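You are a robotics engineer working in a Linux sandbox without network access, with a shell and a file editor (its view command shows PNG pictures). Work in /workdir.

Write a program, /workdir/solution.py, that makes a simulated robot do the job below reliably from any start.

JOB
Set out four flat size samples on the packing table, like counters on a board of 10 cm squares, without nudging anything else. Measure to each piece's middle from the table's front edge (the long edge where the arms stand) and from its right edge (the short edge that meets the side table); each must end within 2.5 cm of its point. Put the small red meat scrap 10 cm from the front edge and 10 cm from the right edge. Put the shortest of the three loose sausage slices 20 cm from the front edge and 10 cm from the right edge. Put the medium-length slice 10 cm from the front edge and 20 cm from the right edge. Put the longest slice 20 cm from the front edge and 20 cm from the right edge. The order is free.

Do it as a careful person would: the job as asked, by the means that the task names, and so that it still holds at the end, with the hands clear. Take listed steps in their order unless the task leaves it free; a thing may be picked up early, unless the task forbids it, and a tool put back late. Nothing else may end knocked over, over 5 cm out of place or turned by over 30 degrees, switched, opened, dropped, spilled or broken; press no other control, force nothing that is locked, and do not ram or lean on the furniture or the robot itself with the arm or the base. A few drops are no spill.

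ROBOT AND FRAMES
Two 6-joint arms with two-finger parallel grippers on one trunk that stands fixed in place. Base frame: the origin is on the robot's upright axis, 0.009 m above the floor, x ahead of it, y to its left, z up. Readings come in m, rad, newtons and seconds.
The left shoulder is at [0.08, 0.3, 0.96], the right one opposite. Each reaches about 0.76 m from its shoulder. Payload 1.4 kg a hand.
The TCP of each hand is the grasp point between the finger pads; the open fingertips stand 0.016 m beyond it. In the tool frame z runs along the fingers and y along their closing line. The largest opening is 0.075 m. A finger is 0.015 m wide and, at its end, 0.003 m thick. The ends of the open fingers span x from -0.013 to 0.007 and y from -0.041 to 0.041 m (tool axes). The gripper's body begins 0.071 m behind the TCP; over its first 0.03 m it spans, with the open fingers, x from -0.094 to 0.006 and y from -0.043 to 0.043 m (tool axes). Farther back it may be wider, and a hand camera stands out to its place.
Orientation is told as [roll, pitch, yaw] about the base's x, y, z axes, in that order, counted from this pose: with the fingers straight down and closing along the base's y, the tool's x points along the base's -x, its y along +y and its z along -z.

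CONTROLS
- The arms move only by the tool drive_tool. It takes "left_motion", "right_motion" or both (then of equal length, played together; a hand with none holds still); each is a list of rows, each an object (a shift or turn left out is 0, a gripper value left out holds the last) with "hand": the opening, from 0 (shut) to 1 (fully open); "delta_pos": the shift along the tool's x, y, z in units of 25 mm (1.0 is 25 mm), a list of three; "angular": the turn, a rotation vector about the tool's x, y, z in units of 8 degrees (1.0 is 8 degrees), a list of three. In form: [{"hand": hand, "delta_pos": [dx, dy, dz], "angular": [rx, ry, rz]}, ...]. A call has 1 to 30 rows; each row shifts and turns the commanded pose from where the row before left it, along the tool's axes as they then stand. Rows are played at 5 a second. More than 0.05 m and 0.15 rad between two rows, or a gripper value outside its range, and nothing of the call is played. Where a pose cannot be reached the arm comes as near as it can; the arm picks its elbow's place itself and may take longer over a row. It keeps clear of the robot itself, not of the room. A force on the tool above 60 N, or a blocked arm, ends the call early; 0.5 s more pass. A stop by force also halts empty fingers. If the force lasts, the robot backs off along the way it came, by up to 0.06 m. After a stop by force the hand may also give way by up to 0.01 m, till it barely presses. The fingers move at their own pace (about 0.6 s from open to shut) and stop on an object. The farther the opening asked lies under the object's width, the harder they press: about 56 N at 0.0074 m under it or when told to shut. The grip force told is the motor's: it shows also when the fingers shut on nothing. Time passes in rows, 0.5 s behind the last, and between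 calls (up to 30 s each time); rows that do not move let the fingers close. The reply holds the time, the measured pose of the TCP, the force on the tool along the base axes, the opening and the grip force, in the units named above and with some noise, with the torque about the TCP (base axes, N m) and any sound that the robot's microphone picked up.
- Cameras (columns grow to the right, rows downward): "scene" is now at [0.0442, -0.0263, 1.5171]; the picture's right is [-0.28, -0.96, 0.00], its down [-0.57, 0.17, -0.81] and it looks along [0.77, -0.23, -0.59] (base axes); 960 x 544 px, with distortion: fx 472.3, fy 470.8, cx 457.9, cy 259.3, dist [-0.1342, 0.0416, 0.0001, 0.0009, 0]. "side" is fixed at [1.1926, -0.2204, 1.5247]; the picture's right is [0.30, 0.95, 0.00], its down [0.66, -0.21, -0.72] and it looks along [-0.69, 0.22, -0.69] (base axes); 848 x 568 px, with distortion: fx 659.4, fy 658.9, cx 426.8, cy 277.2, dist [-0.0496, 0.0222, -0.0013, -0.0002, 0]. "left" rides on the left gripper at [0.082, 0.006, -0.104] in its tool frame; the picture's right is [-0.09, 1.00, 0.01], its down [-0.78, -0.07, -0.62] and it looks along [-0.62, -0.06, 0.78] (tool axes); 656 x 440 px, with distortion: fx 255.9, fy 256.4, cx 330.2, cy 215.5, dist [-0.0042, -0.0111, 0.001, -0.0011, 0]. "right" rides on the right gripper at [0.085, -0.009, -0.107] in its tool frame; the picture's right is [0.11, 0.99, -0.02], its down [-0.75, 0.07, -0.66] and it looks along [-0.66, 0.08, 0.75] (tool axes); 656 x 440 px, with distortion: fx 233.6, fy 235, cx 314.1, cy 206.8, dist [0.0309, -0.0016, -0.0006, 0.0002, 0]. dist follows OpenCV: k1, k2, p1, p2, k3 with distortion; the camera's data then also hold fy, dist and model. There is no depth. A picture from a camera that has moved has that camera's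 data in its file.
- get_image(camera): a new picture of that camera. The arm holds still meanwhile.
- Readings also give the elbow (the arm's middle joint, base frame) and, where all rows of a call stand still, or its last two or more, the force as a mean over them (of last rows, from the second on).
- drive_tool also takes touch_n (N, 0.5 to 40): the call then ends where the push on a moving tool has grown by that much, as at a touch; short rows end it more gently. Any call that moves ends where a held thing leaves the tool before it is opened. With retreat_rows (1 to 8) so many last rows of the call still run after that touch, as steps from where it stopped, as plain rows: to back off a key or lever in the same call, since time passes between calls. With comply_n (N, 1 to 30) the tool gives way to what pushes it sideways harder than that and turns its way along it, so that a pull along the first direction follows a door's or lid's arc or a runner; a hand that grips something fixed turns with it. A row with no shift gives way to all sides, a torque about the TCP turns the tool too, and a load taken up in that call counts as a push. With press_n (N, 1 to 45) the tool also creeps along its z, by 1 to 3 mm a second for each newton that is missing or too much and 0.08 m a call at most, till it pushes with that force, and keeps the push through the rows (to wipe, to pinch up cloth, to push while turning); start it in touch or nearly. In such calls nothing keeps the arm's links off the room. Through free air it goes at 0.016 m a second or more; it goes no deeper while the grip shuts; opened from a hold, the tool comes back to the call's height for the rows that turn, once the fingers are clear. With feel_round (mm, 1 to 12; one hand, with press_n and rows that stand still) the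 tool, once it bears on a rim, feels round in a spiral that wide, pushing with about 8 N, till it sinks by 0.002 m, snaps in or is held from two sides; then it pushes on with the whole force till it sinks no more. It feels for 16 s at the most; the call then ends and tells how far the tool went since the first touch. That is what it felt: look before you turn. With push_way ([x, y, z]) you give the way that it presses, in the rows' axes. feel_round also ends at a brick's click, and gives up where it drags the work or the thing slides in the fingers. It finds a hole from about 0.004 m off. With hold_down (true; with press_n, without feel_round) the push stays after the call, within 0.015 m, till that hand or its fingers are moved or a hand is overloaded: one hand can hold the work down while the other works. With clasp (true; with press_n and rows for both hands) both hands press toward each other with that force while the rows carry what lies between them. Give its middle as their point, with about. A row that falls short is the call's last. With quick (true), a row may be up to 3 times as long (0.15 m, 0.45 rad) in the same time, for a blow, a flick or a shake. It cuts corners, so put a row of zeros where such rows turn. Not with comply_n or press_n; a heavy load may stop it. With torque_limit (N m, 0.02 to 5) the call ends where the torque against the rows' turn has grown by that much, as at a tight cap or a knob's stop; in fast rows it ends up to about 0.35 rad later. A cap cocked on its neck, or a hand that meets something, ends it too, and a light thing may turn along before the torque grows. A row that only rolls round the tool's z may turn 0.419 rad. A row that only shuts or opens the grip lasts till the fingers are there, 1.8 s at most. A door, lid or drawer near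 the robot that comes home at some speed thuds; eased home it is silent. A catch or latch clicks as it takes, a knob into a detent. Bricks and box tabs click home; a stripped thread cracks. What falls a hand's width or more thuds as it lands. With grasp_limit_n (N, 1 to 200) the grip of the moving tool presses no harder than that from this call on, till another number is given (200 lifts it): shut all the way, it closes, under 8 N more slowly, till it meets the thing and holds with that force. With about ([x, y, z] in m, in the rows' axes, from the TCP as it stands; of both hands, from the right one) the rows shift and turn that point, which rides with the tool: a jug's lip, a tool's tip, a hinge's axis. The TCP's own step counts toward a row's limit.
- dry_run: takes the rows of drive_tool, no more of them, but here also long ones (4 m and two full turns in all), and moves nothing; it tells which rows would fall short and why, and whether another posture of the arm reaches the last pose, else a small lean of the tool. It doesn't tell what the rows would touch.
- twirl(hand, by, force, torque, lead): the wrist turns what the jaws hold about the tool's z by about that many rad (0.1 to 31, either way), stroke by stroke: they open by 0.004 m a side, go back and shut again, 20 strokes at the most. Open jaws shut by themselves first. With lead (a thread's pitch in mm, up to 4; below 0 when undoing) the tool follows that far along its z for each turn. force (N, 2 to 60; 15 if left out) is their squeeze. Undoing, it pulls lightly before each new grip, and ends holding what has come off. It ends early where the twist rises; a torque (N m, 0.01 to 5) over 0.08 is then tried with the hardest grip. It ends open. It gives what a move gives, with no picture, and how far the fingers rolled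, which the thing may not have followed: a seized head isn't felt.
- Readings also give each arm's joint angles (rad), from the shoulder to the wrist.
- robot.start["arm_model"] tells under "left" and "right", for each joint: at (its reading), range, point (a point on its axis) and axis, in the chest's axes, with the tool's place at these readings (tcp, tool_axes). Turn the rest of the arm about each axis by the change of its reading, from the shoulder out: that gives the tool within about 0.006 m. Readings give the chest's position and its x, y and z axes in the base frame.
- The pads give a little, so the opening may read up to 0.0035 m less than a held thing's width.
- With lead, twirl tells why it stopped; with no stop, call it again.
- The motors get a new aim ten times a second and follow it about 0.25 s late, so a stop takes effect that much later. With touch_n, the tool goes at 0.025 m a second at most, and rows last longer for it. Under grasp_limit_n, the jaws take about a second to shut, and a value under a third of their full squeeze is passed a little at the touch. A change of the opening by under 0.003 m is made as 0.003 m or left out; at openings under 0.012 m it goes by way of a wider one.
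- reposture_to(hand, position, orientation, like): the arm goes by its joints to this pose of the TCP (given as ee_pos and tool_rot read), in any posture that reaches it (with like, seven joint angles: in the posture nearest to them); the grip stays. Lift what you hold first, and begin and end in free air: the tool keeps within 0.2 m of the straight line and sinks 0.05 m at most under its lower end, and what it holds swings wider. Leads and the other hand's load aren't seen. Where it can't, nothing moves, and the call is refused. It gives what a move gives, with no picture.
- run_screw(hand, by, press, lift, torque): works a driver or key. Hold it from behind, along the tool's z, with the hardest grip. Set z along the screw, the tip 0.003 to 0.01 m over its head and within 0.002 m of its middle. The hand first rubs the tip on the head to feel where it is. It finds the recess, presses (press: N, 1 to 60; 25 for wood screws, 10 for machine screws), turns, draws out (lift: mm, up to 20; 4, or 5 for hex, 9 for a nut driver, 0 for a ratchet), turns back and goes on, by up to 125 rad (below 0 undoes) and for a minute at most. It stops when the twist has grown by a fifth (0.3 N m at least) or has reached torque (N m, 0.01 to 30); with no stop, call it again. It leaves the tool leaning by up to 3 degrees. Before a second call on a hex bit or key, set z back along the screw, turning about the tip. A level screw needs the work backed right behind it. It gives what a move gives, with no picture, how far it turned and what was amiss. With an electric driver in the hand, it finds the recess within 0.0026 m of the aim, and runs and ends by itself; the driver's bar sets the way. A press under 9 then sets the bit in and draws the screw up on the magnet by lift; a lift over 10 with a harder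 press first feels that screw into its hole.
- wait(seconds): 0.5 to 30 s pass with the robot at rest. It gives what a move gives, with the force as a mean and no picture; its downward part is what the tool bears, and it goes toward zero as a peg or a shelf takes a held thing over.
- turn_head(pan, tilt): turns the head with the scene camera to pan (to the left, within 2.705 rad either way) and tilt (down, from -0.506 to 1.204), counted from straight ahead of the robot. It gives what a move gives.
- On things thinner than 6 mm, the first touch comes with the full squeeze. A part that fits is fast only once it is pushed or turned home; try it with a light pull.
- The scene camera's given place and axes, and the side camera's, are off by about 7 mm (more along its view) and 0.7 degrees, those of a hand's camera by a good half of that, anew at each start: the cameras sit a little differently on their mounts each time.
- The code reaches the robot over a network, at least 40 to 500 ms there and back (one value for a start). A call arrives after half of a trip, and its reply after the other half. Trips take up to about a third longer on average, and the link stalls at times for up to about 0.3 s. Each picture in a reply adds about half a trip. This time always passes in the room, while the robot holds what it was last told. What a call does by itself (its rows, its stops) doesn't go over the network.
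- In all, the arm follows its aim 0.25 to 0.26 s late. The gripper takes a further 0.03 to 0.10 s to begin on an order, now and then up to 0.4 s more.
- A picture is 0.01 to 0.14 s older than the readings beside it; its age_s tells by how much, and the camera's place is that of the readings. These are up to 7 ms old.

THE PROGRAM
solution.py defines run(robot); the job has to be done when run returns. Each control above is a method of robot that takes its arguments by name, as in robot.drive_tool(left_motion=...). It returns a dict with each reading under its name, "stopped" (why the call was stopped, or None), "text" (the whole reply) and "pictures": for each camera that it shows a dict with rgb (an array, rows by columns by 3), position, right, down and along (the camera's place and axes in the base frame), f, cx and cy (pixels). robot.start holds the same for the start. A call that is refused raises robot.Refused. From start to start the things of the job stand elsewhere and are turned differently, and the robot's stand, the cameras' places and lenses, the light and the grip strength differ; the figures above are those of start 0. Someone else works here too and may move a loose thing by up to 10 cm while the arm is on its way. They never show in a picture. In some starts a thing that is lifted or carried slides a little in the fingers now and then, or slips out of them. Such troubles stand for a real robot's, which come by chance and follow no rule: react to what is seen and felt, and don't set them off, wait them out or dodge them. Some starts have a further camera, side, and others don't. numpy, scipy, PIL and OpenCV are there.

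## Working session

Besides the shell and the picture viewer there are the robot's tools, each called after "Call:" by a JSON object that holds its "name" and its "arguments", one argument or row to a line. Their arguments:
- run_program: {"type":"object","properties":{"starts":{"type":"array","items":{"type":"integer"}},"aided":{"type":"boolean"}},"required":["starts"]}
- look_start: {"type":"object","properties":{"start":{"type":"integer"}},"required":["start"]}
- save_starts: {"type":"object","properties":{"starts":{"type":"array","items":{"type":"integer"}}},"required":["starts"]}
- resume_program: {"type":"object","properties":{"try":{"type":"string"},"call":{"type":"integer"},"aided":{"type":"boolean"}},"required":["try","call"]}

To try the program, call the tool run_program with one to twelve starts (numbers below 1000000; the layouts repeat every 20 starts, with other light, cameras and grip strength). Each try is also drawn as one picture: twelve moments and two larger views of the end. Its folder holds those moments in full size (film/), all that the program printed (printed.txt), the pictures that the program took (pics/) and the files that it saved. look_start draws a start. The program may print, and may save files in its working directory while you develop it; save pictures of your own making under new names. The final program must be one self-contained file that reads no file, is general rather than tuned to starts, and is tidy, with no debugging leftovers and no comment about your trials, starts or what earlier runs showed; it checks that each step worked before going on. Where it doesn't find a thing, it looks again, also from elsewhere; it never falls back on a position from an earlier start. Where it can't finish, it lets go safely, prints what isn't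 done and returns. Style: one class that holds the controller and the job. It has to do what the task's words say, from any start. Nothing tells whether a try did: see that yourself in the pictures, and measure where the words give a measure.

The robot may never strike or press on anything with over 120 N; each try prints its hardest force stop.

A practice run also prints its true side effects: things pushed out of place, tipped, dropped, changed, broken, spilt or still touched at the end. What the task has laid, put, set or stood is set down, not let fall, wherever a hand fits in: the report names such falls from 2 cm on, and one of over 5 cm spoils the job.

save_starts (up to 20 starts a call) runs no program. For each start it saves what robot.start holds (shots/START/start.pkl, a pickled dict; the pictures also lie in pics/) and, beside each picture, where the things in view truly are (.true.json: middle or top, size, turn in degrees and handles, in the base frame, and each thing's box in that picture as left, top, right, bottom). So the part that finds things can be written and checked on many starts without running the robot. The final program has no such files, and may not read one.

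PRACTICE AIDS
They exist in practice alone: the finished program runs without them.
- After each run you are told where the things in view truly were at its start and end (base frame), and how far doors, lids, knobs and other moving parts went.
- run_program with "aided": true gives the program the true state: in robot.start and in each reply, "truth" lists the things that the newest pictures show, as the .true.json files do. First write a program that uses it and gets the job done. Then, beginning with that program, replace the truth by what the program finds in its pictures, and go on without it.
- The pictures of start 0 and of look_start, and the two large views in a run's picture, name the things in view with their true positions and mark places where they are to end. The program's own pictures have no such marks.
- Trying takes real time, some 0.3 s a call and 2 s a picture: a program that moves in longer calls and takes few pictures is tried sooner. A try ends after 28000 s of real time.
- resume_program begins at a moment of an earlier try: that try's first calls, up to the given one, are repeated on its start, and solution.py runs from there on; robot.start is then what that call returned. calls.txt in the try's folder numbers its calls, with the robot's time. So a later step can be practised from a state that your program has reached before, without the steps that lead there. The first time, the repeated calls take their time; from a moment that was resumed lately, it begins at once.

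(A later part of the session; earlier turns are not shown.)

```bash
cd /workdir && cat dev_tail.py && ls runs/007_start0 && ls runs/007_start0/pics | head -80 && cat runs/007_start0/printed.txt
```

```text
import functools, traceback
np.set_printoptions(precision=1, suppress=True, linewidth=200)
_log = open('debug.txt', 'w')
def _p(*a): print(*a, file=_log, flush=True)
_n = [0]
def _wrap(name, after):
    f = getattr(SampleLayout, name)
    @functools.wraps(f)
    def g(self, *a, **k):
        try:
            r = f(self, *a, **k)
        except Exception as e:
            _p('  !!', name, repr(e)); raise
        _p('%5.1f #%d' % (self.reading['t'], _n[0]), name, *after(self, r, *a, **k))
        return r
    setattr(SampleLayout, name, g)
def _tip(s, h): 
    t, R = s.tip_pose(h)
    return 'tip', t * 1000, 'lag', (s.read_pose(h)[0] - s.arms[h].aim[0]) * 1000, 'w %.1f f %.1f' % (s.reading[h + '_width'] * 1000, s.reading[h + '_finger_force']), 'tilt %.0f roll %.1f' % (np.degrees(np.arccos(-R[2, 2])), np.degrees(R[2, 1]))
_wrap('survey', lambda s, r: ['corner', s.corner * 1000] + ['\n     %s %s %.0fx%.0f h%.0f oval %.2f red %.2f' % (n, p.at[:2] * 1000, p.length * 1000, p.width * 1000, np.degrees(p.heading), p.oval, p.redness) for n, p in s.pieces.items()])
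_wrap('plan_grip', lambda s, r, *a: [None] if r is None else [r.hand, 'cost %.1f yaw %.0f tilt %.0f open %.0f' % (r.cost, np.degrees(r.yaw), np.degrees(r.tilt), r.opening * 1000), 'tip', r.tip * 1000, 'to', a[1][:2] * 1000])
_wrap('plan_release', lambda s, r, *a: [r.tip * 1000, 'yaw %.0f' % np.degrees(r.yaw)])
_wrap('carrying_height', lambda s, r, *a: [round(r * 1000)])
_wrap('sight', lambda s, r, h, *a, **k: ['shift', s.arms[h].shift * 1000, 'twist', np.degrees(turn_vector(s.arms[h].twist)), 'n', len(s.arms[h].sightings), 'cam', len(s.arms[h].camera_offsets), s.arms[h].camera_offsets[-1] * 1000 if s.arms[h].camera_offsets else '', *_tip(s, h)[:2]])
_wrap('held_pose', lambda s, r, h, *a: [r[0] * 1000, '%.0f' % np.degrees(r[1])])
_wrap('touch_down', lambda s, r, h, *a: ['shift', s.arms[h].shift * 1000, *_tip(s, h)])
for _m in ('settle', 'rise', 'glide', 'let_go', 'check_hold'):
    _wrap(_m, lambda s, r, h, *a, **k: _tip(s, h))
class _R:
    def __init__(s, r): s._r = r; s.start = r.start; s.Refused = r.Refused
    def __getattr__(s, n):
        f = getattr(s._r, n)
        def g(*a, **k):
            _n[0] += 1
            r = f(*a, **k)
            if n == 'drive_tool':
                h = 'left' if 'left_motion' in k else 'right'
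                print(_n[0], len(k[h + '_motion']), r['t'], r[h + '_ee_pos'], r[h + '_tool_rot'], r[h + '_ft_force'], r[h + '_width'], r[h + '_finger_force'], [l for l in r['text'].split('\n') if not l.startswith(('left_', 'right_', 't:', 'chest', 'head', 'right joints', 'left joints'))], file=_calls, flush=True)
            return r
        return g
_calls = open('drive.txt', 'w')
def run(robot):
    SampleLayout(_R(robot)).run()
calls.txt
debug.txt
drive.txt
film
film.png
pics
printed.txt
solution.py
000_left.json
000_left.png
000_right.json
000_right.png
000_scene.json
000_scene.png
000_side.json
000_side.png
008_scene.json
008_scene.png
011_scene.json
011_scene.png
016_right.json
016_right.png
020_scene.json
020_scene.png
025_right.json
025_right.png
029_scene.json
029_scene.png
034_right.json
034_right.png
038_scene.json
038_scene.png
043_right.json
043_right.png
046_right.json
046_right.png
066_right.json
066_right.png
082_right.json
082_right.png
099_right.json
099_right.png
108_scene.json
108_scene.png
111_scene.json
111_scene.png
114_scene.json
114_scene.png
119_right.json
119_right.png
122_right.json
122_right.png
131_right.json
131_right.png
141_scene.json
141_scene.png
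144_scene.json
144_scene.png
147_scene.json
147_scene.png
151_right.json
151_right.png
155_right.json
155_right.png
167_right.json
167_right.png
178_scene.json
178_scene.png
181_scene.json
181_scene.png
184_scene.json
184_scene.png
188_right.json
188_right.png
191_right.json
191_right.png
meat scrap: it is no longer where it was
meat scrap: it is no longer where it was
meat scrap: it is no longer where it was
medium slice: it is not in the fingers
shortest slice: it is not in the fingers
longest slice: the arm fell short
longest slice: the fingers met something above the table
Traceback (most recent call last):
  File "solution.py", line 983, in run
    SampleLayout(_R(robot)).run()
    ~~~~~~~~~~~~~~~~~~~~~~~~~~~^^
  File "solution.py", line 433, in run
    self.withdraw(grip.hand)
    ~~~~~~~~~~~~~^^^^^^^^^^^
  File "solution.py", line 543, in withdraw
    self.rise(hand, 0.03)
    ~~~~~~~~~^^^^^^^^^^^^
  File "solution.py", line 951, in g
    r = f(self, *a, **k)
  File "solution.py", line 870, in rise
    self.nudge(hand, (lacking + pressed) * UP, step=0.008)
    ~~~~~~~~~~^^^^^^^^^^^^^^^^^^^^^^^^^^^^^^^^^^^^^^^^^^^^
  File "solution.py", line 853, in nudge
    self.line(hand, tcp + self.axes @ way, tool, step=step)
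    ~~~~~~~~~^^^^^^^^^^^^^^^^^^^^^^^^^^^^^^^^^^^^^^^^^^^^^^
  File "solution.py", line 846, in line
    self.drive(hand, [(start + s * (tcp - start), start_tool @ turn(s * spin)) for s in shares], opening)
    ~~~~~~~~~~^^^^^^^^^^^^^^^^^^^^^^^^^^^^^^^^^^^^^^^^^^^^^^^^^^^^^^^^^^^^^^^^^^^^^^^^^^^^^^^^^^^^^^^^^^^
  File "solution.py", line 838, in drive
    raise Setback(self.reading["stopped"] or "the arm fell short")
<run_path>.Setback: the arm fell short
```

```bash
cd /workdir && sed -n 318,652p main.py
```

```text
    for label, box in enumerate(ndimage.find_objects(labels), 1):
        own = labels[box] == label
        peak = np.percentile(red[box][own], 90)
        if own.sum() < 25 or peak < 0.28:
            continue
        body = ndimage.binary_fill_holes(own & (red[box] > min(0.55 * peak, 0.33)))
        for part in split_touching(body):
            cells = np.argwhere(part) * MAP_STEP
            if len(cells) < 20:
                continue
            spread, ways = np.linalg.eigh(np.cov(cells.T))
            width, length = 4 * np.sqrt(np.maximum(spread, 1e-8))
            inside = ((((cells - cells.mean(0)) @ ways / [width, length]) ** 2).sum(1) <= 0.25).mean()
            middle = cells.mean(0) + [MAP_SPAN[box[0].start], MAP_SPAN[box[1].start]]
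            patches.append(SimpleNamespace(
                at=np.r_[middle, 0.0], length=length, width=width, heading=np.arctan2(ways[1, 1], ways[0, 1]),
                oval=inside, redness=np.percentile(red[box][part], 90), whole=not unseen[box][part].any()))
    return patches


def oval_mask(pieces, span, margin=0.0):
    """Which cells of a square map the pieces cover."""
    x, y = np.meshgrid(span, span, indexing="ij")
    mask = np.zeros(x.shape, bool)
    for piece in pieces:
        dx, dy = x - piece.at[0], y - piece.at[1]
        along = (dx * np.cos(piece.heading) + dy * np.sin(piece.heading)) / (piece.length / 2 + margin)
        across = (dy * np.cos(piece.heading) - dx * np.sin(piece.heading)) / (piece.width / 2 + margin)
        mask |= along ** 2 + across ** 2 <= 1
    return mask


def find_clutter(view, pieces):
    """The cells of the planning map under things other than the pieces, found by their outlines."""
    light = cv2.GaussianBlur(np.log(view.rgb.mean(2, dtype=np.float32) + 10), (0, 0), 1.0)
    edges = np.nan_to_num(sample(view, np.hypot(*np.gradient(light)), grid(0 * UP, np.eye(3), PLAN_SPAN, PLAN_SPAN)))
    inner = np.outer(PLAN_SPAN > 0.035, PLAN_SPAN > 0.035)
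    marks = (edges > max(0.028, 4 * np.median(edges[inner]))) & inner & ~oval_mask(pieces, PLAN_SPAN, 0.01)
    labels, _ = ndimage.label(ndimage.binary_closing(marks, iterations=2), np.ones((3, 3)))
    clutter = np.zeros(marks.shape, np.uint8)
    for label in np.nonzero(np.bincount(labels.ravel())[1:] > 150)[0] + 1:
        cv2.fillConvexPoly(clutter, cv2.convexHull(np.argwhere(labels == label)[:, ::-1].astype(np.int32)), 1)
    return clutter > 0


def find_camera_offset(view, opening):
    """How far a hand's camera sits off its given place (tool frame), by the fingertips; or None."""
    zs, ys = np.arange(-0.012, 0.042, 0.00025), np.arange(-0.014, 0.014, 0.00025)
    light = np.log(view.rgb.mean(2, dtype=np.float32) + 10)
    tips = []
    for side in (-1, 1):
        origin = np.array([TIP[0], side * (opening / 2 + 0.0015), 0])
        patch = sample(view, light, grid(origin, np.eye(3)[:, [2, 1]], zs, ys))
        finger, ground = np.percentile(patch[:20], 15), np.percentile(patch[-20:], 30)
        if not ground - finger > 0.5:
            return None
        labels, _ = ndimage.label(patch < (finger + ground) / 2)
        rows, columns = np.nonzero(labels == np.bincount(labels[:20].ravel())[1:].argmax() + 1)
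        end = rows > rows.max() - 10
        if rows.max() > len(zs) - 10 or np.ptp(ys[columns[end]]) > 0.006:
            return None
        tips.append(origin + [0, ys[columns[end]].mean(), zs[rows.max()]])
    apart = tips[1] - tips[0]
    scale = (opening + 0.003) / apart[1]
    if abs(apart[2]) > 0.003 or abs(scale - 1) > 0.07:
        return None
    return TIP - view.place - scale * (np.mean(tips, 0) - view.place)


# ---------------------------------------------------------------- the job

class SampleLayout:
    """Controller for both arms and the job itself."""

    def __init__(self, robot):
        self.robot = robot
        self.reading = robot.start
        self.chest = np.array(robot.start["chest position"])
        self.arms = {}
        for hand in HANDS:
            camera = as_view(robot.start["pictures"][hand])
            reframe(camera, *self.read_pose(hand))
            self.arms[hand] = SimpleNamespace(
                model=robot.start["arm_model"][hand],
                aim=self.read_pose(hand),       # the commanded pose
                shift=np.zeros(3),              # true place less read place, table frame
                twist=np.eye(3),                # true tool axes in the read ones
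                housing=camera.place - 0.014 * camera.axes[:, 2],
                camera_offsets=[], lines=[], sightings=[], holding=False, low=False)
        self.height = BENCH_HEIGHT
        self.felt_heights = []
        self.corner, self.axes = np.zeros(3), np.eye(3)
        self.head = None
        self.pieces = {}
        self.sizes = {}
        self.clutter = None

    # ------------------------------------------------------------ the whole job

    def run(self):
        tries = dict.fromkeys(GOALS, 0)
        for hand in HANDS:
            self.park(hand)
        for _ in range(MOST_MOVES):
            self.survey()
            move = self.next_move(tries)
            if move is None:
                break
            name, spot, grip = move
            tries[name] += 1
            try:
                self.pick(self.pieces[name], spot, grip)
                self.place(self.pieces[name], spot, grip)
            except (Setback, self.robot.Refused) as setback:
                print(f"{name}: {setback}")
            self.withdraw(grip.hand)
        else:
            self.survey()
        self.report()

    def miss(self, name):
        return np.linalg.norm(self.pieces[name].at[:2] - GOALS[name])

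    def report(self):
        for name in GOALS:
            if name not in self.pieces:
                print(f"Not done: the {name} was not found.")
            elif self.miss(name) > ALLOWED_MISS:
                print(f"Not done: the {name} lies {100 * self.miss(name):.1f} cm from its point.")
            else:
                print(f"The {name} lies {100 * self.miss(name):.1f} cm from its point.")

    def next_move(self, tries):
        """The piece to move next, where to and with which grip; None if there is nothing to do."""
        due = [name for name in GOALS if name in self.pieces
               and self.miss(name) > (AIMED_MISS if tries[name] < 4 else ALLOWED_MISS)]

        def blocked(name):
            others = [self.pieces[other] for other in due if other != name]
            goal, size = np.r_[GOALS[name], 0], self.pieces[name].length
            return any(np.linalg.norm(border(other, other.at, other.heading) - goal, axis=1).min() < 0.3 * size + 0.01
                       or np.linalg.norm(other.at - goal) < 0.03 for other in others)

        for name in sorted(due, key=lambda name: (blocked(name), tries[name] // 3)):
            piece = self.pieces[name]
            spots = [] if blocked(name) else [np.r_[GOALS[name], 0]]
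            for spot in spots + self.waiting_spots(piece):
                grip = self.plan_grip(piece, spot, HANDS)
                if grip is not None:
                    return name, spot, grip
        return None

    # ------------------------------------------------------------ picking and placing

    def pick(self, piece, spot, grip):
        """Brings the fingertips down round the piece, pinches it and lifts it a little."""
        hand = grip.hand
        arm = self.arms[hand]
        arm.sightings = []
        self.reach_out(hand, grip.tip + 0.075 * UP, grip.tool, max(grip.opening, 0.05))
        self.sight(hand, piece)
        better = self.plan_grip(piece, spot, [hand])
        if better is None:
            raise Setback("it is out of reach")
        vars(grip).update(vars(better))
        arm.low = True
        self.glide(hand, self.within_reach(hand, grip.tip + 0.04 * UP, grip.tool), grip.tool, grip.opening)
        self.sight(hand, piece)
        for _ in range(4):
            self.settle(hand, grip.tip + 0.02 * UP)
            self.touch_down(hand, grip.tip)
            arm.sightings = []
            self.sight(hand, piece, touching=True)
            off = (self.tip_pose(hand)[0] - grip.tip) @ turn(grip.yaw * UP)
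            if abs(off[0]) < 0.002 + 0.05 * piece.length and abs(off[1]) < grip.margin - 0.002:
                break
            self.rise(hand, 0.014)
        else:
            raise Setback("the fingers did not come down round it")
        arm.holding = True
        self.drive(hand, [arm.aim] * 2, 0.0, grasp_limit_n=GRIP_FORCE)
        self.check_hold(hand, piece)
        self.rise(hand, 0.014)
        self.check_hold(hand, piece)

    def place(self, piece, spot, grip):
        """Carries the held piece low to its spot, sets it on the table and lets go."""
        hand = grip.hand
        for _ in range(3):
            offset, heading = self.held_pose(hand, piece)
            release = self.plan_release(piece, spot, grip, offset, heading)
            here = self.tip_pose(hand)[0]
            if np.linalg.norm((release.tip - here)[:2]) < 0.012:
                break
            height = self.carrying_height(piece, grip, release, offset, heading)
            if height > here[2] + 0.004:
                self.rise(hand, height)
            self.glide(hand, release.tip + height * UP, release.tool, step=0.015)
            self.check_hold(hand, piece)
        self.settle(hand, release.tip + 0.014 * UP)
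        self.touch_down(hand, release.tip)
        self.let_go(hand)

    def check_hold(self, hand, piece):
        if self.reading[f"{hand}_width"] < 0.35 * piece.width:
            self.arms[hand].holding = False
            raise Setback("it is not in the fingers")

    def let_go(self, hand):
        arm = self.arms[hand]
        width = self.reading[f"{hand}_width"]
        for wider in (0.006, 0.016):
            self.drive(hand, [arm.aim], min(width + wider, OPENING), grasp_limit_n=20)
        arm.holding = False

    def withdraw(self, hand):
        """Sets down whatever the hand still holds, lifts it straight off the table and parks it."""
        arm = self.arms[hand]
        if arm.holding and self.reading[f"{hand}_width"] > 0.003:
            try:
                self.touch_down(hand, self.tip_pose(hand)[0] * [1, 1, 0])
            except Setback:
                pass
            self.let_go(hand)
        if arm.low:
            self.rise(hand, 0.03)
            tip, tool = self.tip_pose(hand)
            self.glide(hand, self.within_reach(hand, np.r_[tip[:2], 0.075], tool), tool)
        arm.holding = arm.low = False
        self.park(hand)

    # ------------------------------------------------------------ planning

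    def obstacles(self, moved):
        """Height and distance map of everything that the hand has to keep off."""
        def layer(height, mask):
            outside, inside = (cv2.distanceTransform(part.astype(np.uint8), cv2.DIST_L2, 5) for part in (~mask, mask))
            return height, (outside - inside).clip(-500, 500) * PLAN_STEP

        x, y = np.meshgrid(PLAN_SPAN, PLAN_SPAN, indexing="ij")
        others = oval_mask([piece for piece in self.pieces.values() if piece is not moved], PLAN_SPAN)
        depth = ndimage.distance_transform_edt(self.clutter) * PLAN_STEP
        rim = (x > -0.008) & ((x < RIM_WIDTH) | (y < RIM_WIDTH))
        return [layer(PIECE_HEIGHT, others), layer(RIM_HEIGHT, rim), layer(0.018, self.clutter),
                layer(0.045, depth > 0.04), layer(0.1, (y < -0.04) & (x > 0))]

    def hand_clearance(self, hand, obstacles, tips, tools, openings):
        """For each pose, how far the fingers and body, and how far the camera, stay from obstacles."""
        shut, spread = (np.vstack(hand_parts(opening)) for opening in (0.0, 1.0))
        points = shut - TIP + np.reshape(openings, (-1, 1, 1)) * (spread - shut)
        points = tips[:, None] + points @ tools.transpose(0, 2, 1)
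        housing = tips + tools @ (self.arms[hand].housing - TIP)
        return (clearance(obstacles, points).min(1),
                np.minimum(clearance(obstacles, housing), housing[:, 2]) - 0.018)

    def crowding(self, hand, obstacles, tips, tools, openings):
        """A cost for poses that bring the hand near obstacles; infinite where it would hit one."""
        fingers, camera = self.hand_clearance(hand, obstacles, tips, tools, openings)
        cost = 6 * shortfall(fingers, 0.016) + 6 * shortfall(camera, 0.02)
        return np.where((fingers > -0.003) & (camera > 0), cost, np.inf)

    def reachable(self, hand, tips, tools, spare=0.08):
        tcps, tools = self.as_read(hand, tips, tools)
        return inverse_kinematics(self.arms[hand].model, tcps - self.chest, tools, spare)[1]

    def plan_grip(self, piece, spot, hands):
        """The best way to pinch the piece such that the same hand and tilt can lay it on the spot."""
        obstacles = self.obstacles(piece)
        yaws, tilts = np.radians(np.arange(-130, 131, 5.0)), np.radians(np.arange(6, 49, 3.0))
        yaw, tilt = (part.ravel() for part in np.meshgrid(yaws, tilts))
        tools = attitude(yaw, tilt)
        behind = 0.006 * (1 - tilt / np.radians(50))[:, None] * level_way(yaw)
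        askew = np.abs((yaw - piece.heading + np.pi / 2) % np.pi - np.pi / 2)
        span = extent(piece, yaw + np.pi / 2)
        best = None
        for hand in hands:
            usable = self.reachable(hand, piece.at - behind + 0.022 * UP, tools)
            if not usable.any():
                continue
            landing = np.where(self.reachable(hand, spot - behind + 0.022 * UP, tools),
                               self.crowding(hand, obstacles, spot - behind, tools, piece.width + 0.016), np.inf)
            landing = np.repeat(landing.reshape(len(tilts), -1).min(1), len(yaws))
            for margin in (0.013, 0.009, 0.006):
                opening = np.minimum(span + 2 * margin, OPENING)
                cost = (self.crowding(hand, obstacles, piece.at - behind, tools, opening) + landing
                        + 4 * shortfall((opening - span) / 2, 0.013) + 2.5 * np.sin(askew) ** 2
                        + (tilt / np.radians(42)) ** 4 + 0.1 * yaw ** 2)
                cost[~usable | (opening < span + 0.008)] = np.inf
                i = cost.argmin()
                if cost[i] < (np.inf if best is None else best.cost):
                    best = SimpleNamespace(cost=cost[i], hand=hand, yaw=yaw[i], tilt=tilt[i], tool=tools[i],
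                                           tip=piece.at - behind[i], opening=opening[i],
                                           margin=(opening[i] - span[i]) / 2)
        return best

    def plan_release(self, piece, spot, grip, offset, heading):
        """The hand's pose that lays the held piece on the spot, turned to leave room all round."""
        hand = grip.hand
        obstacles = self.obstacles(piece)
        now = self.hand_yaw(hand)
        yaw = now + np.radians(np.arange(-120, 121, 4.0))
        tools = attitude(yaw, np.full_like(yaw, grip.tilt))
        tips = spot - turn(yaw[:, None] * UP) @ offset
        outline = border(piece, spot, yaw + heading)
        cost = (self.crowding(hand, obstacles, tips, tools, self.reading[f"{hand}_width"] + 0.016)
                + 6 * shortfall(clearance(obstacles, outline).min(1), 0.025) + 0.5 * (yaw - now) ** 2)
        for name, other in self.pieces.items():
            if other is not piece and self.miss(name) > ALLOWED_MISS:
                apart = np.linalg.norm(outline - np.r_[GOALS[name], 0], axis=2).min(1)
                cost += 3 * shortfall(apart - other.length / 2, 0.025)
        cost[~self.reachable(hand, tips + 0.018 * UP, tools, spare=0.06)] = np.inf
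        i = cost.argmin()
        if not np.isfinite(cost[i]):
            raise Setback("the hand cannot lay it there")
        return SimpleNamespace(tip=tips[i], tool=tools[i], yaw=yaw[i])

    def carrying_height(self, piece, grip, release, offset, heading):
        """The lowest height at which the hand and the piece clear everything on their way."""
        obstacles = self.obstacles(piece)
        share = np.linspace(0, 1, 25)
        start = self.tip_pose(grip.hand)[0] * [1, 1, 0]
        yaw = self.hand_yaw(grip.hand) + share * (release.yaw - self.hand_yaw(grip.hand))
        tools = attitude(yaw, np.full_like(yaw, grip.tilt))
        for height in np.arange(0.016, 0.045, 0.004):
            tips = start + share[:, None] * (release.tip - start) + height * UP
            outline = border(piece, tips + turn(yaw[:, None] * UP) @ offset, yaw + heading)
            room = self.hand_clearance(grip.hand, obstacles, tips, tools, self.reading[f"{grip.hand}_width"])
            if min(np.min(room), clearance(obstacles, outline).min()) > 0.011:
                break
        return height

    def waiting_spots(self, piece):
        """Free places for a piece that cannot go to its point in one move."""
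        x, y = np.meshgrid(np.arange(0.06, 0.25, 0.02), np.arange(0.05, 0.3, 0.02))
        spots = np.c_[x.ravel(), y.ravel(), np.zeros(x.size)]
```

```bash
cd /workdir && cat runs/007_start0/debug.txt
```

```text
 12.3 #10 survey corner [ 401.6 -403.   850. ] 
     shortest slice [275.2  79.2] 55x23 h114 oval 0.99 red 0.72 
     medium slice [276.5 188.3] 84x34 h127 oval 0.98 red 0.72 
     longest slice [260.3 297.5] 98x39 h175 oval 0.97 red 0.64 
     meat scrap [212.2 294.9] 14x7 h128 oval 0.90 red 0.59
 12.3 #10 plan_grip right cost 4.7 yaw 10 tilt 30 open 38 tip [209.9 294.5   0. ] to [100. 100.]
  !! sight Setback('it is no longer where it was')
 24.4 #17 survey corner [ 401.9 -404.1  850. ] 
     shortest slice [275.4  78.8] 55x24 h114 oval 0.99 red 0.72 
     medium slice [276.5 188.3] 84x34 h127 oval 0.98 red 0.73 
     longest slice [260.1 297.3] 99x39 h176 oval 0.98 red 0.63 
     meat scrap [214.4 310.1] 17x9 h-147 oval 0.91 red 0.56
 24.4 #17 plan_grip right cost 6.4 yaw -15 tilt 33 open 40 tip [212.5 310.7   0. ] to [100. 100.]
  !! sight Setback('it is no longer where it was')
 36.8 #24 survey corner [ 401.4 -402.7  850. ] 
     shortest slice [275.2  79.1] 55x23 h114 oval 0.99 red 0.73 
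     medium slice [276.6 188.1] 84x34 h127 oval 0.98 red 0.72 
     longest slice [260.2 297.4] 99x39 h175 oval 0.97 red 0.64 
     meat scrap [211.8 294.9] 13x7 h125 oval 0.90 red 0.59
 36.8 #24 plan_grip right cost 4.9 yaw 10 tilt 30 open 38 tip [209.4 294.5   0. ] to [100. 100.]
  !! sight Setback('it is no longer where it was')
 49.1 #31 survey corner [ 400.8 -402.3  850. ] 
     shortest slice [274.9  79. ] 55x23 h114 oval 0.99 red 0.72 
     medium slice [276.3 188.2] 84x34 h127 oval 0.98 red 0.73 
     longest slice [260.5 297.3] 97x39 h175 oval 0.97 red 0.63 
     meat scrap [212.4 295.3] 13x9 h123 oval 0.91 red 0.59
 49.1 #31 plan_grip right cost 1.3 yaw -25 tilt 39 open 75 tip [275.1 188.8   0. ] to [100. 200.]
 56.0 #35 sight shift [-0.1 -3.3  1.5] twist [ 1.2  2.6 -1. ] n 2 cam 0  tip [257.4 181.4  83.5]
 56.0 #35 plan_grip right cost 1.6 yaw -20 tilt 39 open 75 tip [275.1 188.7   0. ] to [100. 200.]
 57.5 #36 glide tip [271.  187.7  46.5] lag [-4.1 -0.8  6.5] w 75.0 f 0.0 tilt 39 roll -0.2
 58.5 #38 sight shift [ 8.9 -3.6 -6. ] twist [ 2.3  3.  -0.4] n 4 cam 0  tip [279.8 187.   39.2]
 63.7 #43 settle tip [270.8 188.    4.6] lag [-3.4 -1.4 -9.9] w 75.0 f 0.0 tilt 38 roll -1.5
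 71.4 #53 touch_down shift [ 8.9 -3.6 -2.5] tip [275.7 189.1   1.4] lag [-1.9 -0.3  2.4] w 75.0 f 0.0 tilt 39 roll -0.7
 72.5 #55 sight shift [20.4 -5.7 -2.5] twist [ 2.   2.8 -0.5] n 1 cam 0  tip [287.3 187.    1.1]
 73.7 #56 rise tip [289.1 186.9  17.4] lag [-0.2 -0.4  3.4] w 75.0 f 0.1 tilt 39 roll -0.3
 76.6 #59 settle tip [274.1 188.8  14.6] lag [-2.  -2.8 -2.7] w 75.0 f 0.1 tilt 38 roll -0.9
 83.1 #67 touch_down shift [20.4 -5.7 -1.5] tip [274.7 188.9   0.4] lag [-1.5 -2.1  1.4] w 75.0 f 0.0 tilt 39 roll -0.3
 84.2 #69 sight shift [26.2 -9.7 -1.5] twist [ 2.2  2.7 -0.2] n 1 cam 0  tip [280.5 184.9   0.2]
 85.4 #70 rise tip [279.5 184.4  11.5] lag [-2.4 -2.5 -2.5] w 75.0 f 0.0 tilt 39 roll -0.5
 87.0 #72 settle tip [275.8 189.5  22.3] lag [-2.  -2.6 -9.6] w 75.0 f 0.0 tilt 38 roll -0.8
 95.2 #82 touch_down shift [26.2 -9.7 -1.5] tip [274.2 188.    1.1] lag [-3.1 -1.3  2.1] w 75.0 f 0.1 tilt 39 roll -0.3
 96.3 #84 sight shift [27.6 -9.8 -1.5] twist [ 2.2  2.5 -0.1] n 1 cam 0  tip [275.5 188.3   0.9]
  !! check_hold Setback('it is not in the fingers')
104.5 #87 rise tip [276.  187.2  31.4] lag [-2.6 -1.9 -6.9] w 0.0 f 43.6 tilt 38 roll -0.6
105.5 #88 glide tip [276.5 185.7  81.5] lag [ 0.2 -1.6  6.5] w 0.0 f 43.4 tilt 39 roll -0.2
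116.3 #97 survey corner [ 402.  -403.3  850. ] 
     shortest slice [275.4  78.8] 56x24 h114 oval 0.98 red 0.71 
     longest slice [261.  297.5] 98x39 h176 oval 0.98 red 0.63 
     meat scrap [213.6 309.7] 17x8 h-145 oval 0.94 red 0.58
116.3 #97 plan_grip right cost 0.8 yaw -50 tilt 36 open 53 tip [274.3  80.    0. ] to [200. 100.]
123.0 #101 sight shift [  8.2 -11.2  -4.7] twist [ 2.5  1.9 -1. ] n 1 cam 0  tip [232.9  75.1  80.9]
123.0 #101 plan_grip right cost 1.2 yaw -35 tilt 36 open 61 tip [274.   79.7   0. ] to [200. 100.]
124.7 #102 glide tip [266.1  78.7  47.1] lag [-3.1 -1.1  7.1] w 61.3 f 0.1 tilt 36 roll 0.1
125.8 #104 sight shift [ 8.  -8.  -4.7] twist [ 2.3  2.7 -0.4] n 2 cam 0  tip [265.9  82.1  47.4]
127.2 #105 settle tip [274.4  80.8  20.6] lag [-2.5 -0.1  8.1] w 61.3 f 0.2 tilt 36 roll 0.5
131.5 #110 touch_down shift [ 8.  -8.  -2.9] tip [273.9  80.6   0.4] lag [-2.7  0.5  1.4] w 61.3 f 0.0 tilt 35 roll 0.4
132.6 #112 sight shift [12.6 -7.5 -2.9] twist [ 2.2  2.8 -0.4] n 1 cam 0  tip [278.4  81.1   0.5]
  !! check_hold Setback('it is not in the fingers')
139.0 #114 rise tip [280.8  79.5  36. ] lag [-0.5 -1.1  6. ] w 0.0 f 44.7 tilt 36 roll 0.9
139.9 #115 glide tip [261.8  80.1  70.6] lag [ 1.1 -0.1 -4.4] w 0.0 f 44.8 tilt 35 roll 0.7
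153.0 #126 survey corner [ 402.2 -403.4  850. ] 
     longest slice [260.3 297.1] 97x40 h175 oval 0.97 red 0.63 
     meat scrap [212. 309.] 14x8 h-143 oval 0.93 red 0.61
153.0 #126 plan_grip right cost 0.6 yaw 0 tilt 36 open 66 tip [258.6 297.1   0. ] to [200. 200.]
160.3 #130 sight shift [ 6.8 -4.  -4. ] twist [ 1.4  3.  -0.4] n 1 cam 0  tip [233.1 292.2  80.2]
160.3 #130 plan_grip right cost 0.7 yaw 10 tilt 36 open 72 tip [258.6 296.8   0. ] to [200. 200.]
162.3 #131 glide tip [251.3 296.5  46. ] lag [-2.6  1.4  6. ] w 71.7 f 0.2 tilt 36 roll -0.2
163.4 #133 sight shift [-2.1 -2.6  1.6] twist [ 1.1  3.5 -0. ] n 2 cam 0  tip [242.2 298.1  51.4]
168.3 #138 settle tip [261.9 297.2  31. ] lag [-0.2 -0.1 12.2] w 71.7 f 0.0 tilt 37 roll 0.3
172.4 #142 touch_down shift [-2.1 -2.6 -5. ] tip [259.3 296.6   5.3] lag [-1.1 -0.1  6.3] w 71.7 f 0.2 tilt 36 roll 0.2
173.5 #144 sight shift [-23.4   4.4  -5. ] twist [1.5 3.9 0.9] n 1 cam 0  tip [237.9 303.5   5.5]
174.7 #145 rise tip [238.8 303.8  21.9] lag [-0.3  0.1  7.9] w 71.7 f 0.1 tilt 36 roll 0.5
  !! settle Setback('the arm fell short')
177.1 #148 rise tip [235.2 305.7  28.5] lag [-4.   2.1 -5.1] w 71.7 f 0.0 tilt 35 roll 0.5
178.5 #149 glide tip [210.1 294.1  66.4] lag [-1.3 -3.1 -8.5] w 71.7 f 0.1 tilt 34 roll 0.5
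192.0 #160 survey corner [ 400.5 -403.6  850. ] 
     longest slice [260.1 297.4] 98x39 h175 oval 0.97 red 0.64 
     meat scrap [211.6 308.8] 13x9 h-137 oval 0.93 red 0.61
192.0 #160 plan_grip right cost 1.6 yaw 15 tilt 42 open 75 tip [259.2 297.1   0. ] to [200. 200.]
199.4 #164 sight shift [-4.1 -1.5 -2.1] twist [1.1 4.1 1.3] n 1 cam 0  tip [269.2 283.7  74.9]
199.4 #164 plan_grip right cost 1.0 yaw 15 tilt 39 open 75 tip [258.8 297.    0. ] to [200. 200.]
200.9 #165 glide tip [258.5 293.8  33.9] lag [-0.1 -3.3 -6.1] w 74.7 f 0.0 tilt 38 roll 0.1
201.9 #167 sight shift [-22.3 -12.5  16.3] twist [1.  3.9 1.3] n 2 cam 0  tip [240.5 282.9  52.8]
204.6 #169 settle tip [258.1 298.   24.1] lag [-0.5  0.   3.6] w 74.6 f 0.0 tilt 39 roll 0.4
  !! touch_down Setback('the fingers met something above the table')
  !! rise Setback('the arm fell short')
```

```bash
cd /workdir && sed -n 1,200p runs/007_start0/drive.txt | cut -c1-260 | sed -n '25,112p'
```

```text
44 1 64.4 [0.6652, -0.2109, 0.8831] [0.026, -0.721, -0.383] [-4.1, -1.4, -1.8] 0.075 0.2 []
45 1 65.2 [0.6667, -0.2104, 0.883] [0.031, -0.726, -0.385] [4.7, 1.3, 1.7] 0.075 0.1 []
46 1 66.0 [0.6652, -0.2107, 0.8773] [0.028, -0.721, -0.382] [-1.9, 0.2, -0.5] 0.075 0.0 []
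47 1 66.8 [0.666, -0.2107, 0.8769] [0.029, -0.724, -0.384] [9.8, 3.1, 1.1] 0.075 0.1 []
48 1 67.5 [0.6663, -0.2108, 0.8743] [0.031, -0.726, -0.385] [9.1, 2.9, 0.2] 0.075 0.0 []
49 1 68.3 [0.6665, -0.2108, 0.8716] [0.031, -0.726, -0.385] [2.9, 0.7, 0.8] 0.075 0.0 []
50 1 69.1 [0.6663, -0.2105, 0.8703] [0.033, -0.728, -0.385] [6.5, 1.9, 2.6] 0.0749 0.0 []
51 1 69.8 [0.6664, -0.2106, 0.8697] [0.033, -0.728, -0.387] [-0.7, 0.9, 2.6] 0.0749 0.0 []
52 1 70.6 [0.6664, -0.2105, 0.8694] [0.035, -0.73, -0.388] [2.2, 1.3, 4.4] 0.0748 0.2 []
53 1 71.4 [0.6657, -0.2109, 0.8708] [0.033, -0.728, -0.386] [3.7, 1.9, -1.2] 0.075 0.0 []
56 2 73.7 [0.6674, -0.211, 0.8868] [0.037, -0.733, -0.389] [-0.6, -0.9, -1.1] 0.075 0.1 []
57 2 74.7 [0.6494, -0.2114, 0.8755] [0.01, -0.702, -0.368] [6.8, 1.5, 0.6] 0.075 0.1 []
58 2 75.6 [0.6569, -0.2092, 0.9025] [0.035, -0.728, -0.384] [-10.8, -2.5, -2.9] 0.075 0.0 []
59 2 76.6 [0.6528, -0.2089, 0.8841] [0.023, -0.714, -0.377] [6.2, 0.7, -0.1] 0.075 0.1 []
60 2 77.7 [0.6548, -0.2082, 0.881] [0.031, -0.722, -0.382] [10.5, 2.3, 1.4] 0.075 0.1 []
61 1 78.5 [0.6519, -0.209, 0.8705] [0.025, -0.714, -0.379] [7.8, 2.3, -1.2] 0.075 0.0 []
62 1 79.2 [0.6536, -0.2083, 0.8704] [0.03, -0.721, -0.382] [4.1, 0.4, -0.2] 0.075 0.1 []
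63 1 80.0 [0.6538, -0.2079, 0.8692] [0.033, -0.722, -0.382] [6.3, 1.2, 1.9] 0.075 0.0 []
64 1 80.8 [0.6535, -0.2081, 0.8689] [0.035, -0.725, -0.384] [5.8, 0.9, 2.7] 0.0749 0.1 []
65 1 81.5 [0.6535, -0.208, 0.8684] [0.035, -0.726, -0.386] [1.8, 0.3, 3.7] 0.0749 0.0 []
66 1 82.3 [0.6533, -0.2084, 0.8683] [0.039, -0.728, -0.387] [7.8, 2.2, 5.1] 0.0748 0.1 []
67 1 83.1 [0.6531, -0.2089, 0.8687] [0.037, -0.728, -0.388] [-4.5, -2.7, -0.7] 0.075 0.0 []
70 2 85.4 [0.6522, -0.2093, 0.8798] [0.03, -0.719, -0.382] [-5.5, -1.9, -0.8] 0.075 0.0 []
71 1 86.2 [0.6475, -0.2059, 0.8789] [0.021, -0.705, -0.373] [2.1, -0.2, -2.6] 0.075 0.1 []
72 1 87.0 [0.6488, -0.2042, 0.8907] [0.024, -0.709, -0.375] [-2.4, -0.3, -1.6] 0.075 0.0 []
73 3 88.1 [0.6483, -0.2037, 0.8796] [0.026, -0.71, -0.377] [7.3, 1.5, -0.1] 0.075 0.1 []
74 1 88.9 [0.6474, -0.2041, 0.8739] [0.026, -0.709, -0.375] [7.9, 1.1, 0.6] 0.075 0.0 []
75 1 89.7 [0.6486, -0.2041, 0.8735] [0.029, -0.714, -0.379] [5.5, 2.1, 0.2] 0.075 0.1 []
76 1 90.5 [0.6478, -0.2047, 0.869] [0.028, -0.712, -0.379] [7.7, 2.4, 2.8] 0.0749 0.0 []
77 1 91.2 [0.6478, -0.2047, 0.8689] [0.029, -0.714, -0.379] [9.8, 2.4, 2.4] 0.0749 0.0 []
78 1 92.0 [0.6479, -0.2051, 0.8686] [0.03, -0.716, -0.381] [9.8, 3.4, 3.8] 0.0749 0.0 []
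79 1 92.8 [0.6476, -0.2047, 0.8684] [0.032, -0.716, -0.38] [1.7, 0.5, 3.4] 0.0748 0.0 []
80 1 93.7 [0.6474, -0.2049, 0.8681] [0.033, -0.719, -0.382] [-4.2, -1.5, 3.0] 0.0749 0.0 []
81 1 94.4 [0.6475, -0.2052, 0.8684] [0.037, -0.723, -0.384] [8.0, 2.1, 4.2] 0.0749 0.0 []
82 1 95.2 [0.6469, -0.2057, 0.8695] [0.035, -0.721, -0.384] [-4.6, -0.8, -1.0] 0.075 0.1 []
85 2 102.1 [0.649, -0.2049, 0.87] [0.039, -0.731, -0.386] [-1.6, 0.0, 0.1] 0.0 43.6 []
86 4 103.5 [0.6467, -0.2069, 0.8901] [0.024, -0.716, -0.378] [-7.7, -2.2, -3.2] 0.0 43.2 []
87 2 104.5 [0.6474, -0.2063, 0.8998] [0.026, -0.715, -0.379] [-3.9, -0.9, -2.7] 0.0 43.6 []
88 2 105.5 [0.6476, -0.2079, 0.9499] [0.037, -0.728, -0.388] [-1.7, -1.1, -0.9] 0.0 43.4 []
89 10 108.0 [0.3197, -0.2575, 1.0216] [-0.005, -0.267, 0.15] [-1.5, 0.9, 0.1] 0.0 43.4 []
90 9 110.4 [0.2098, -0.5163, 1.0217] [-0.007, -0.26, -0.946] [0.5, -0.9, -0.5] 0.0 43.7 []
98 8 119.4 [0.3164, -0.3045, 1.0221] [0.004, -0.258, -0.032] [0.7, -0.4, -0.4] 0.0533 0.0 []
99 9 122.0 [0.6251, -0.3163, 0.9529] [0.059, -0.672, -0.899] [2.4, 0.1, 1.0] 0.0533 0.0 []
102 3 124.7 [0.6576, -0.3139, 0.9188] [0.061, -0.667, -0.655] [-13.3, -0.3, -1.6] 0.0613 0.1 []
105 3 127.2 [0.6662, -0.3153, 0.8924] [0.059, -0.667, -0.654] [1.7, 1.0, 0.3] 0.0613 0.2 []
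106 3 128.4 [0.6662, -0.3156, 0.8705] [0.052, -0.66, -0.649] [-2.5, 0.7, 0.1] 0.0613 0.0 []
107 1 129.2 [0.6665, -0.3155, 0.8704] [0.054, -0.662, -0.649] [8.6, 1.2, 3.5] 0.0614 0.0 []
108 1 129.9 [0.6664, -0.3155, 0.8703] [0.054, -0.662, -0.649] [9.4, 2.5, 3.6] 0.0614 0.4 []
109 1 130.7 [0.666, -0.3154, 0.87] [0.056, -0.663, -0.651] [6.6, 1.6, 4.4] 0.0614 0.7 []
110 1 131.5 [0.6658, -0.3155, 0.8704] [0.056, -0.662, -0.651] [-5.0, 0.6, -0.8] 0.0613 0.0 []
113 2 137.6 [0.6674, -0.3157, 0.8713] [0.059, -0.667, -0.648] [6.4, 0.6, 2.8] 0.0 44.7 []
114 4 139.0 [0.668, -0.3171, 0.906] [0.065, -0.67, -0.655] [-7.8, 0.1, -0.5] 0.0 44.7 []
115 2 139.9 [0.6491, -0.3163, 0.9406] [0.06, -0.664, -0.651] [11.4, 0.9, 1.5] 0.0 44.8 []
116 10 142.5 [0.3222, -0.3075, 1.0208] [-0.007, -0.262, -0.047] [5.7, -0.4, 3.4] 0.0 44.7 []
117 8 144.7 [0.2099, -0.5165, 1.0222] [-0.007, -0.269, -0.941] [3.3, -2.4, 2.0] 0.0 44.7 []
127 10 156.6 [0.305, -0.2181, 1.0208] [0.002, -0.258, 0.313] [-3.0, -1.9, -3.7] 0.0667 0.0 []
128 10 159.2 [0.6273, -0.1096, 0.951] [0.049, -0.678, -0.017] [-11.2, -5.0, -3.3] 0.0667 0.0 []
131 2 162.3 [0.6454, -0.1055, 0.917] [0.026, -0.684, 0.154] [0.3, 0.5, 1.1] 0.0717 0.2 []
134 3 164.8 [0.6646, -0.1074, 0.8879] [0.028, -0.693, 0.152] [1.5, -0.2, 0.3] 0.0717 0.0 []
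135 1 165.6 [0.6609, -0.1075, 0.8742] [0.023, -0.674, 0.157] [5.9, 2.9, 1.9] 0.0717 0.1 []
136 1 166.4 [0.6641, -0.1069, 0.9019] [0.028, -0.707, 0.152] [-6.1, -1.3, 0.6] 0.0717 0.0 []
137 2 167.3 [0.6571, -0.1078, 0.8734] [0.021, -0.67, 0.158] [8.9, 3.3, 2.2] 0.0717 0.0 []
138 2 168.3 [0.6648, -0.1066, 0.8964] [0.026, -0.7, 0.154] [-3.8, -0.8, 0.1] 0.0717 0.0 []
139 5 169.9 [0.6606, -0.1066, 0.8721] [0.022, -0.682, 0.157] [-1.4, -0.6, 3.4] 0.0717 0.0 []
140 1 170.7 [0.6606, -0.1065, 0.8721] [0.022, -0.682, 0.157] [4.6, 2.5, 6.0] 0.0717 0.0 []
141 1 171.4 [0.6607, -0.1066, 0.8721] [0.023, -0.684, 0.157] [7.1, 3.5, 5.5] 0.0717 0.1 []
142 2 172.4 [0.6625, -0.1071, 0.8774] [0.023, -0.686, 0.155] [-9.0, -2.8, -1.7] 0.0717 0.2 []
145 2 174.7 [0.6633, -0.1069, 0.894] [0.025, -0.693, 0.155] [-5.6, -2.0, 1.4] 0.0717 0.1 []
146 2 175.6 [0.6638, -0.1071, 0.8942] [0.025, -0.693, 0.155] [-3.8, -0.8, 0.7] 0.0717 0.1 ['right hand out of reach, approached as far as the arm can: row 1 (row 1: the arm is stretched; short by 0.01 m and 0.0 rad)']
147 1 176.3 [0.6602, -0.1053, 0.8985] [0.025, -0.686, 0.157] [-2.7, -0.2, 0.5] 0.0717 0.1 []
148 1 177.1 [0.6598, -0.105, 0.9006] [0.026, -0.688, 0.156] [-0.2, 0.7, -0.6] 0.0717 0.0 []
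149 3 178.5 [0.6349, -0.1163, 0.9386] [0.026, -0.67, 0.155] [-11.6, -3.5, -2.7] 0.0717 0.1 []
150 10 181.1 [0.3109, -0.2199, 1.0181] [0.005, -0.253, 0.311] [3.1, 1.8, 3.1] 0.0717 0.0 []
151 10 183.7 [0.2126, -0.5164, 1.0187] [-0.011, -0.258, -0.944] [2.2, -2.9, 2.2] 0.0717 0.0 []
161 10 195.6 [0.3099, -0.2283, 1.0161] [0.009, -0.246, 0.279] [5.4, -0.1, 1.8] 0.0747 0.1 []
162 11 198.4 [0.6714, -0.1226, 0.9434] [0.012, -0.794, 0.276] [-11.8, -3.7, -3.3] 0.0747 0.0 []
165 2 200.9 [0.6617, -0.112, 0.9029] [0.003, -0.74, 0.285] [-12.7, -4.5, -2.5] 0.0747 0.0 []
168 4 203.7 [0.6805, -0.0957, 0.8756] [0.007, -0.754, 0.286] [-6.1, -3.5, 0.4] 0.0747 0.0 []
169 1 204.6 [0.6794, -0.0972, 0.8747] [0.007, -0.752, 0.284] [-5.9, -0.8, 2.4] 0.0746 0.0 []
170 4 206.0 [0.678, -0.0976, 0.8728] [0.004, -0.756, 0.285] [3.0, 2.1, 7.8] 0.0746 0.1 []
171 3 207.2 [0.6773, -0.0975, 0.8709] [0.004, -0.756, 0.285] [-5.6, -1.4, 11.6] 0.0746 0.0 []
172 3 208.3 [0.6774, -0.0977, 0.8703] [0.004, -0.756, 0.285] [-10.2, -2.6, 14.2] 0.0746 0.0 []
173 1 209.1 [0.6775, -0.0976, 0.8701] [0.004, -0.756, 0.285] [-4.8, -0.7, 15.4] 0.0746 0.1 []
174 8 211.3 [0.6821, -0.0982, 0.8753] [0.003, -0.754, 0.283] [-6.3, -1.8, 1.7] 0.0747 0.0 ['right hand out of reach, approached as far as the arm can: row 8 (row 8: the arm is stretched; short by 0.007 m and 0.0 rad)']
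```

```bash
cd /workdir && cat > mont.py <<'EOF'
import sys, cv2, numpy as np
d=sys.argv[1]; names=sys.argv[3:]; cols=int(sys.argv[2])
import glob
ims=[]
for n in names:
    f=glob.glob(f'{d}/pics/{int(n):03d}_*.png')[0] if n.isdigit() else f'{d}/{n}'
    im=cv2.imread(f); 
    im=cv2.resize(im,(656,int(im.shape[0]*656/im.shape[1])))
    c=np.zeros((440,656,3),np.uint8); c[:min(440,im.shape[0])]=im[:440]
    cv2.putText(c,n,(5,25),0,0.8,(0,255,255),2); ims.append(c)
while len(ims)%cols: ims.append(np.zeros_like(ims[0]))
cv2.imwrite('/tmp/m.png',np.vstack([np.hstack(ims[i:i+cols]) for i in range(0,len(ims),cols)]))
EOF
python3 mont.py runs/007_start0 3 43 46 66 82 99 131 167 188 191
```

```text
(no output)
```

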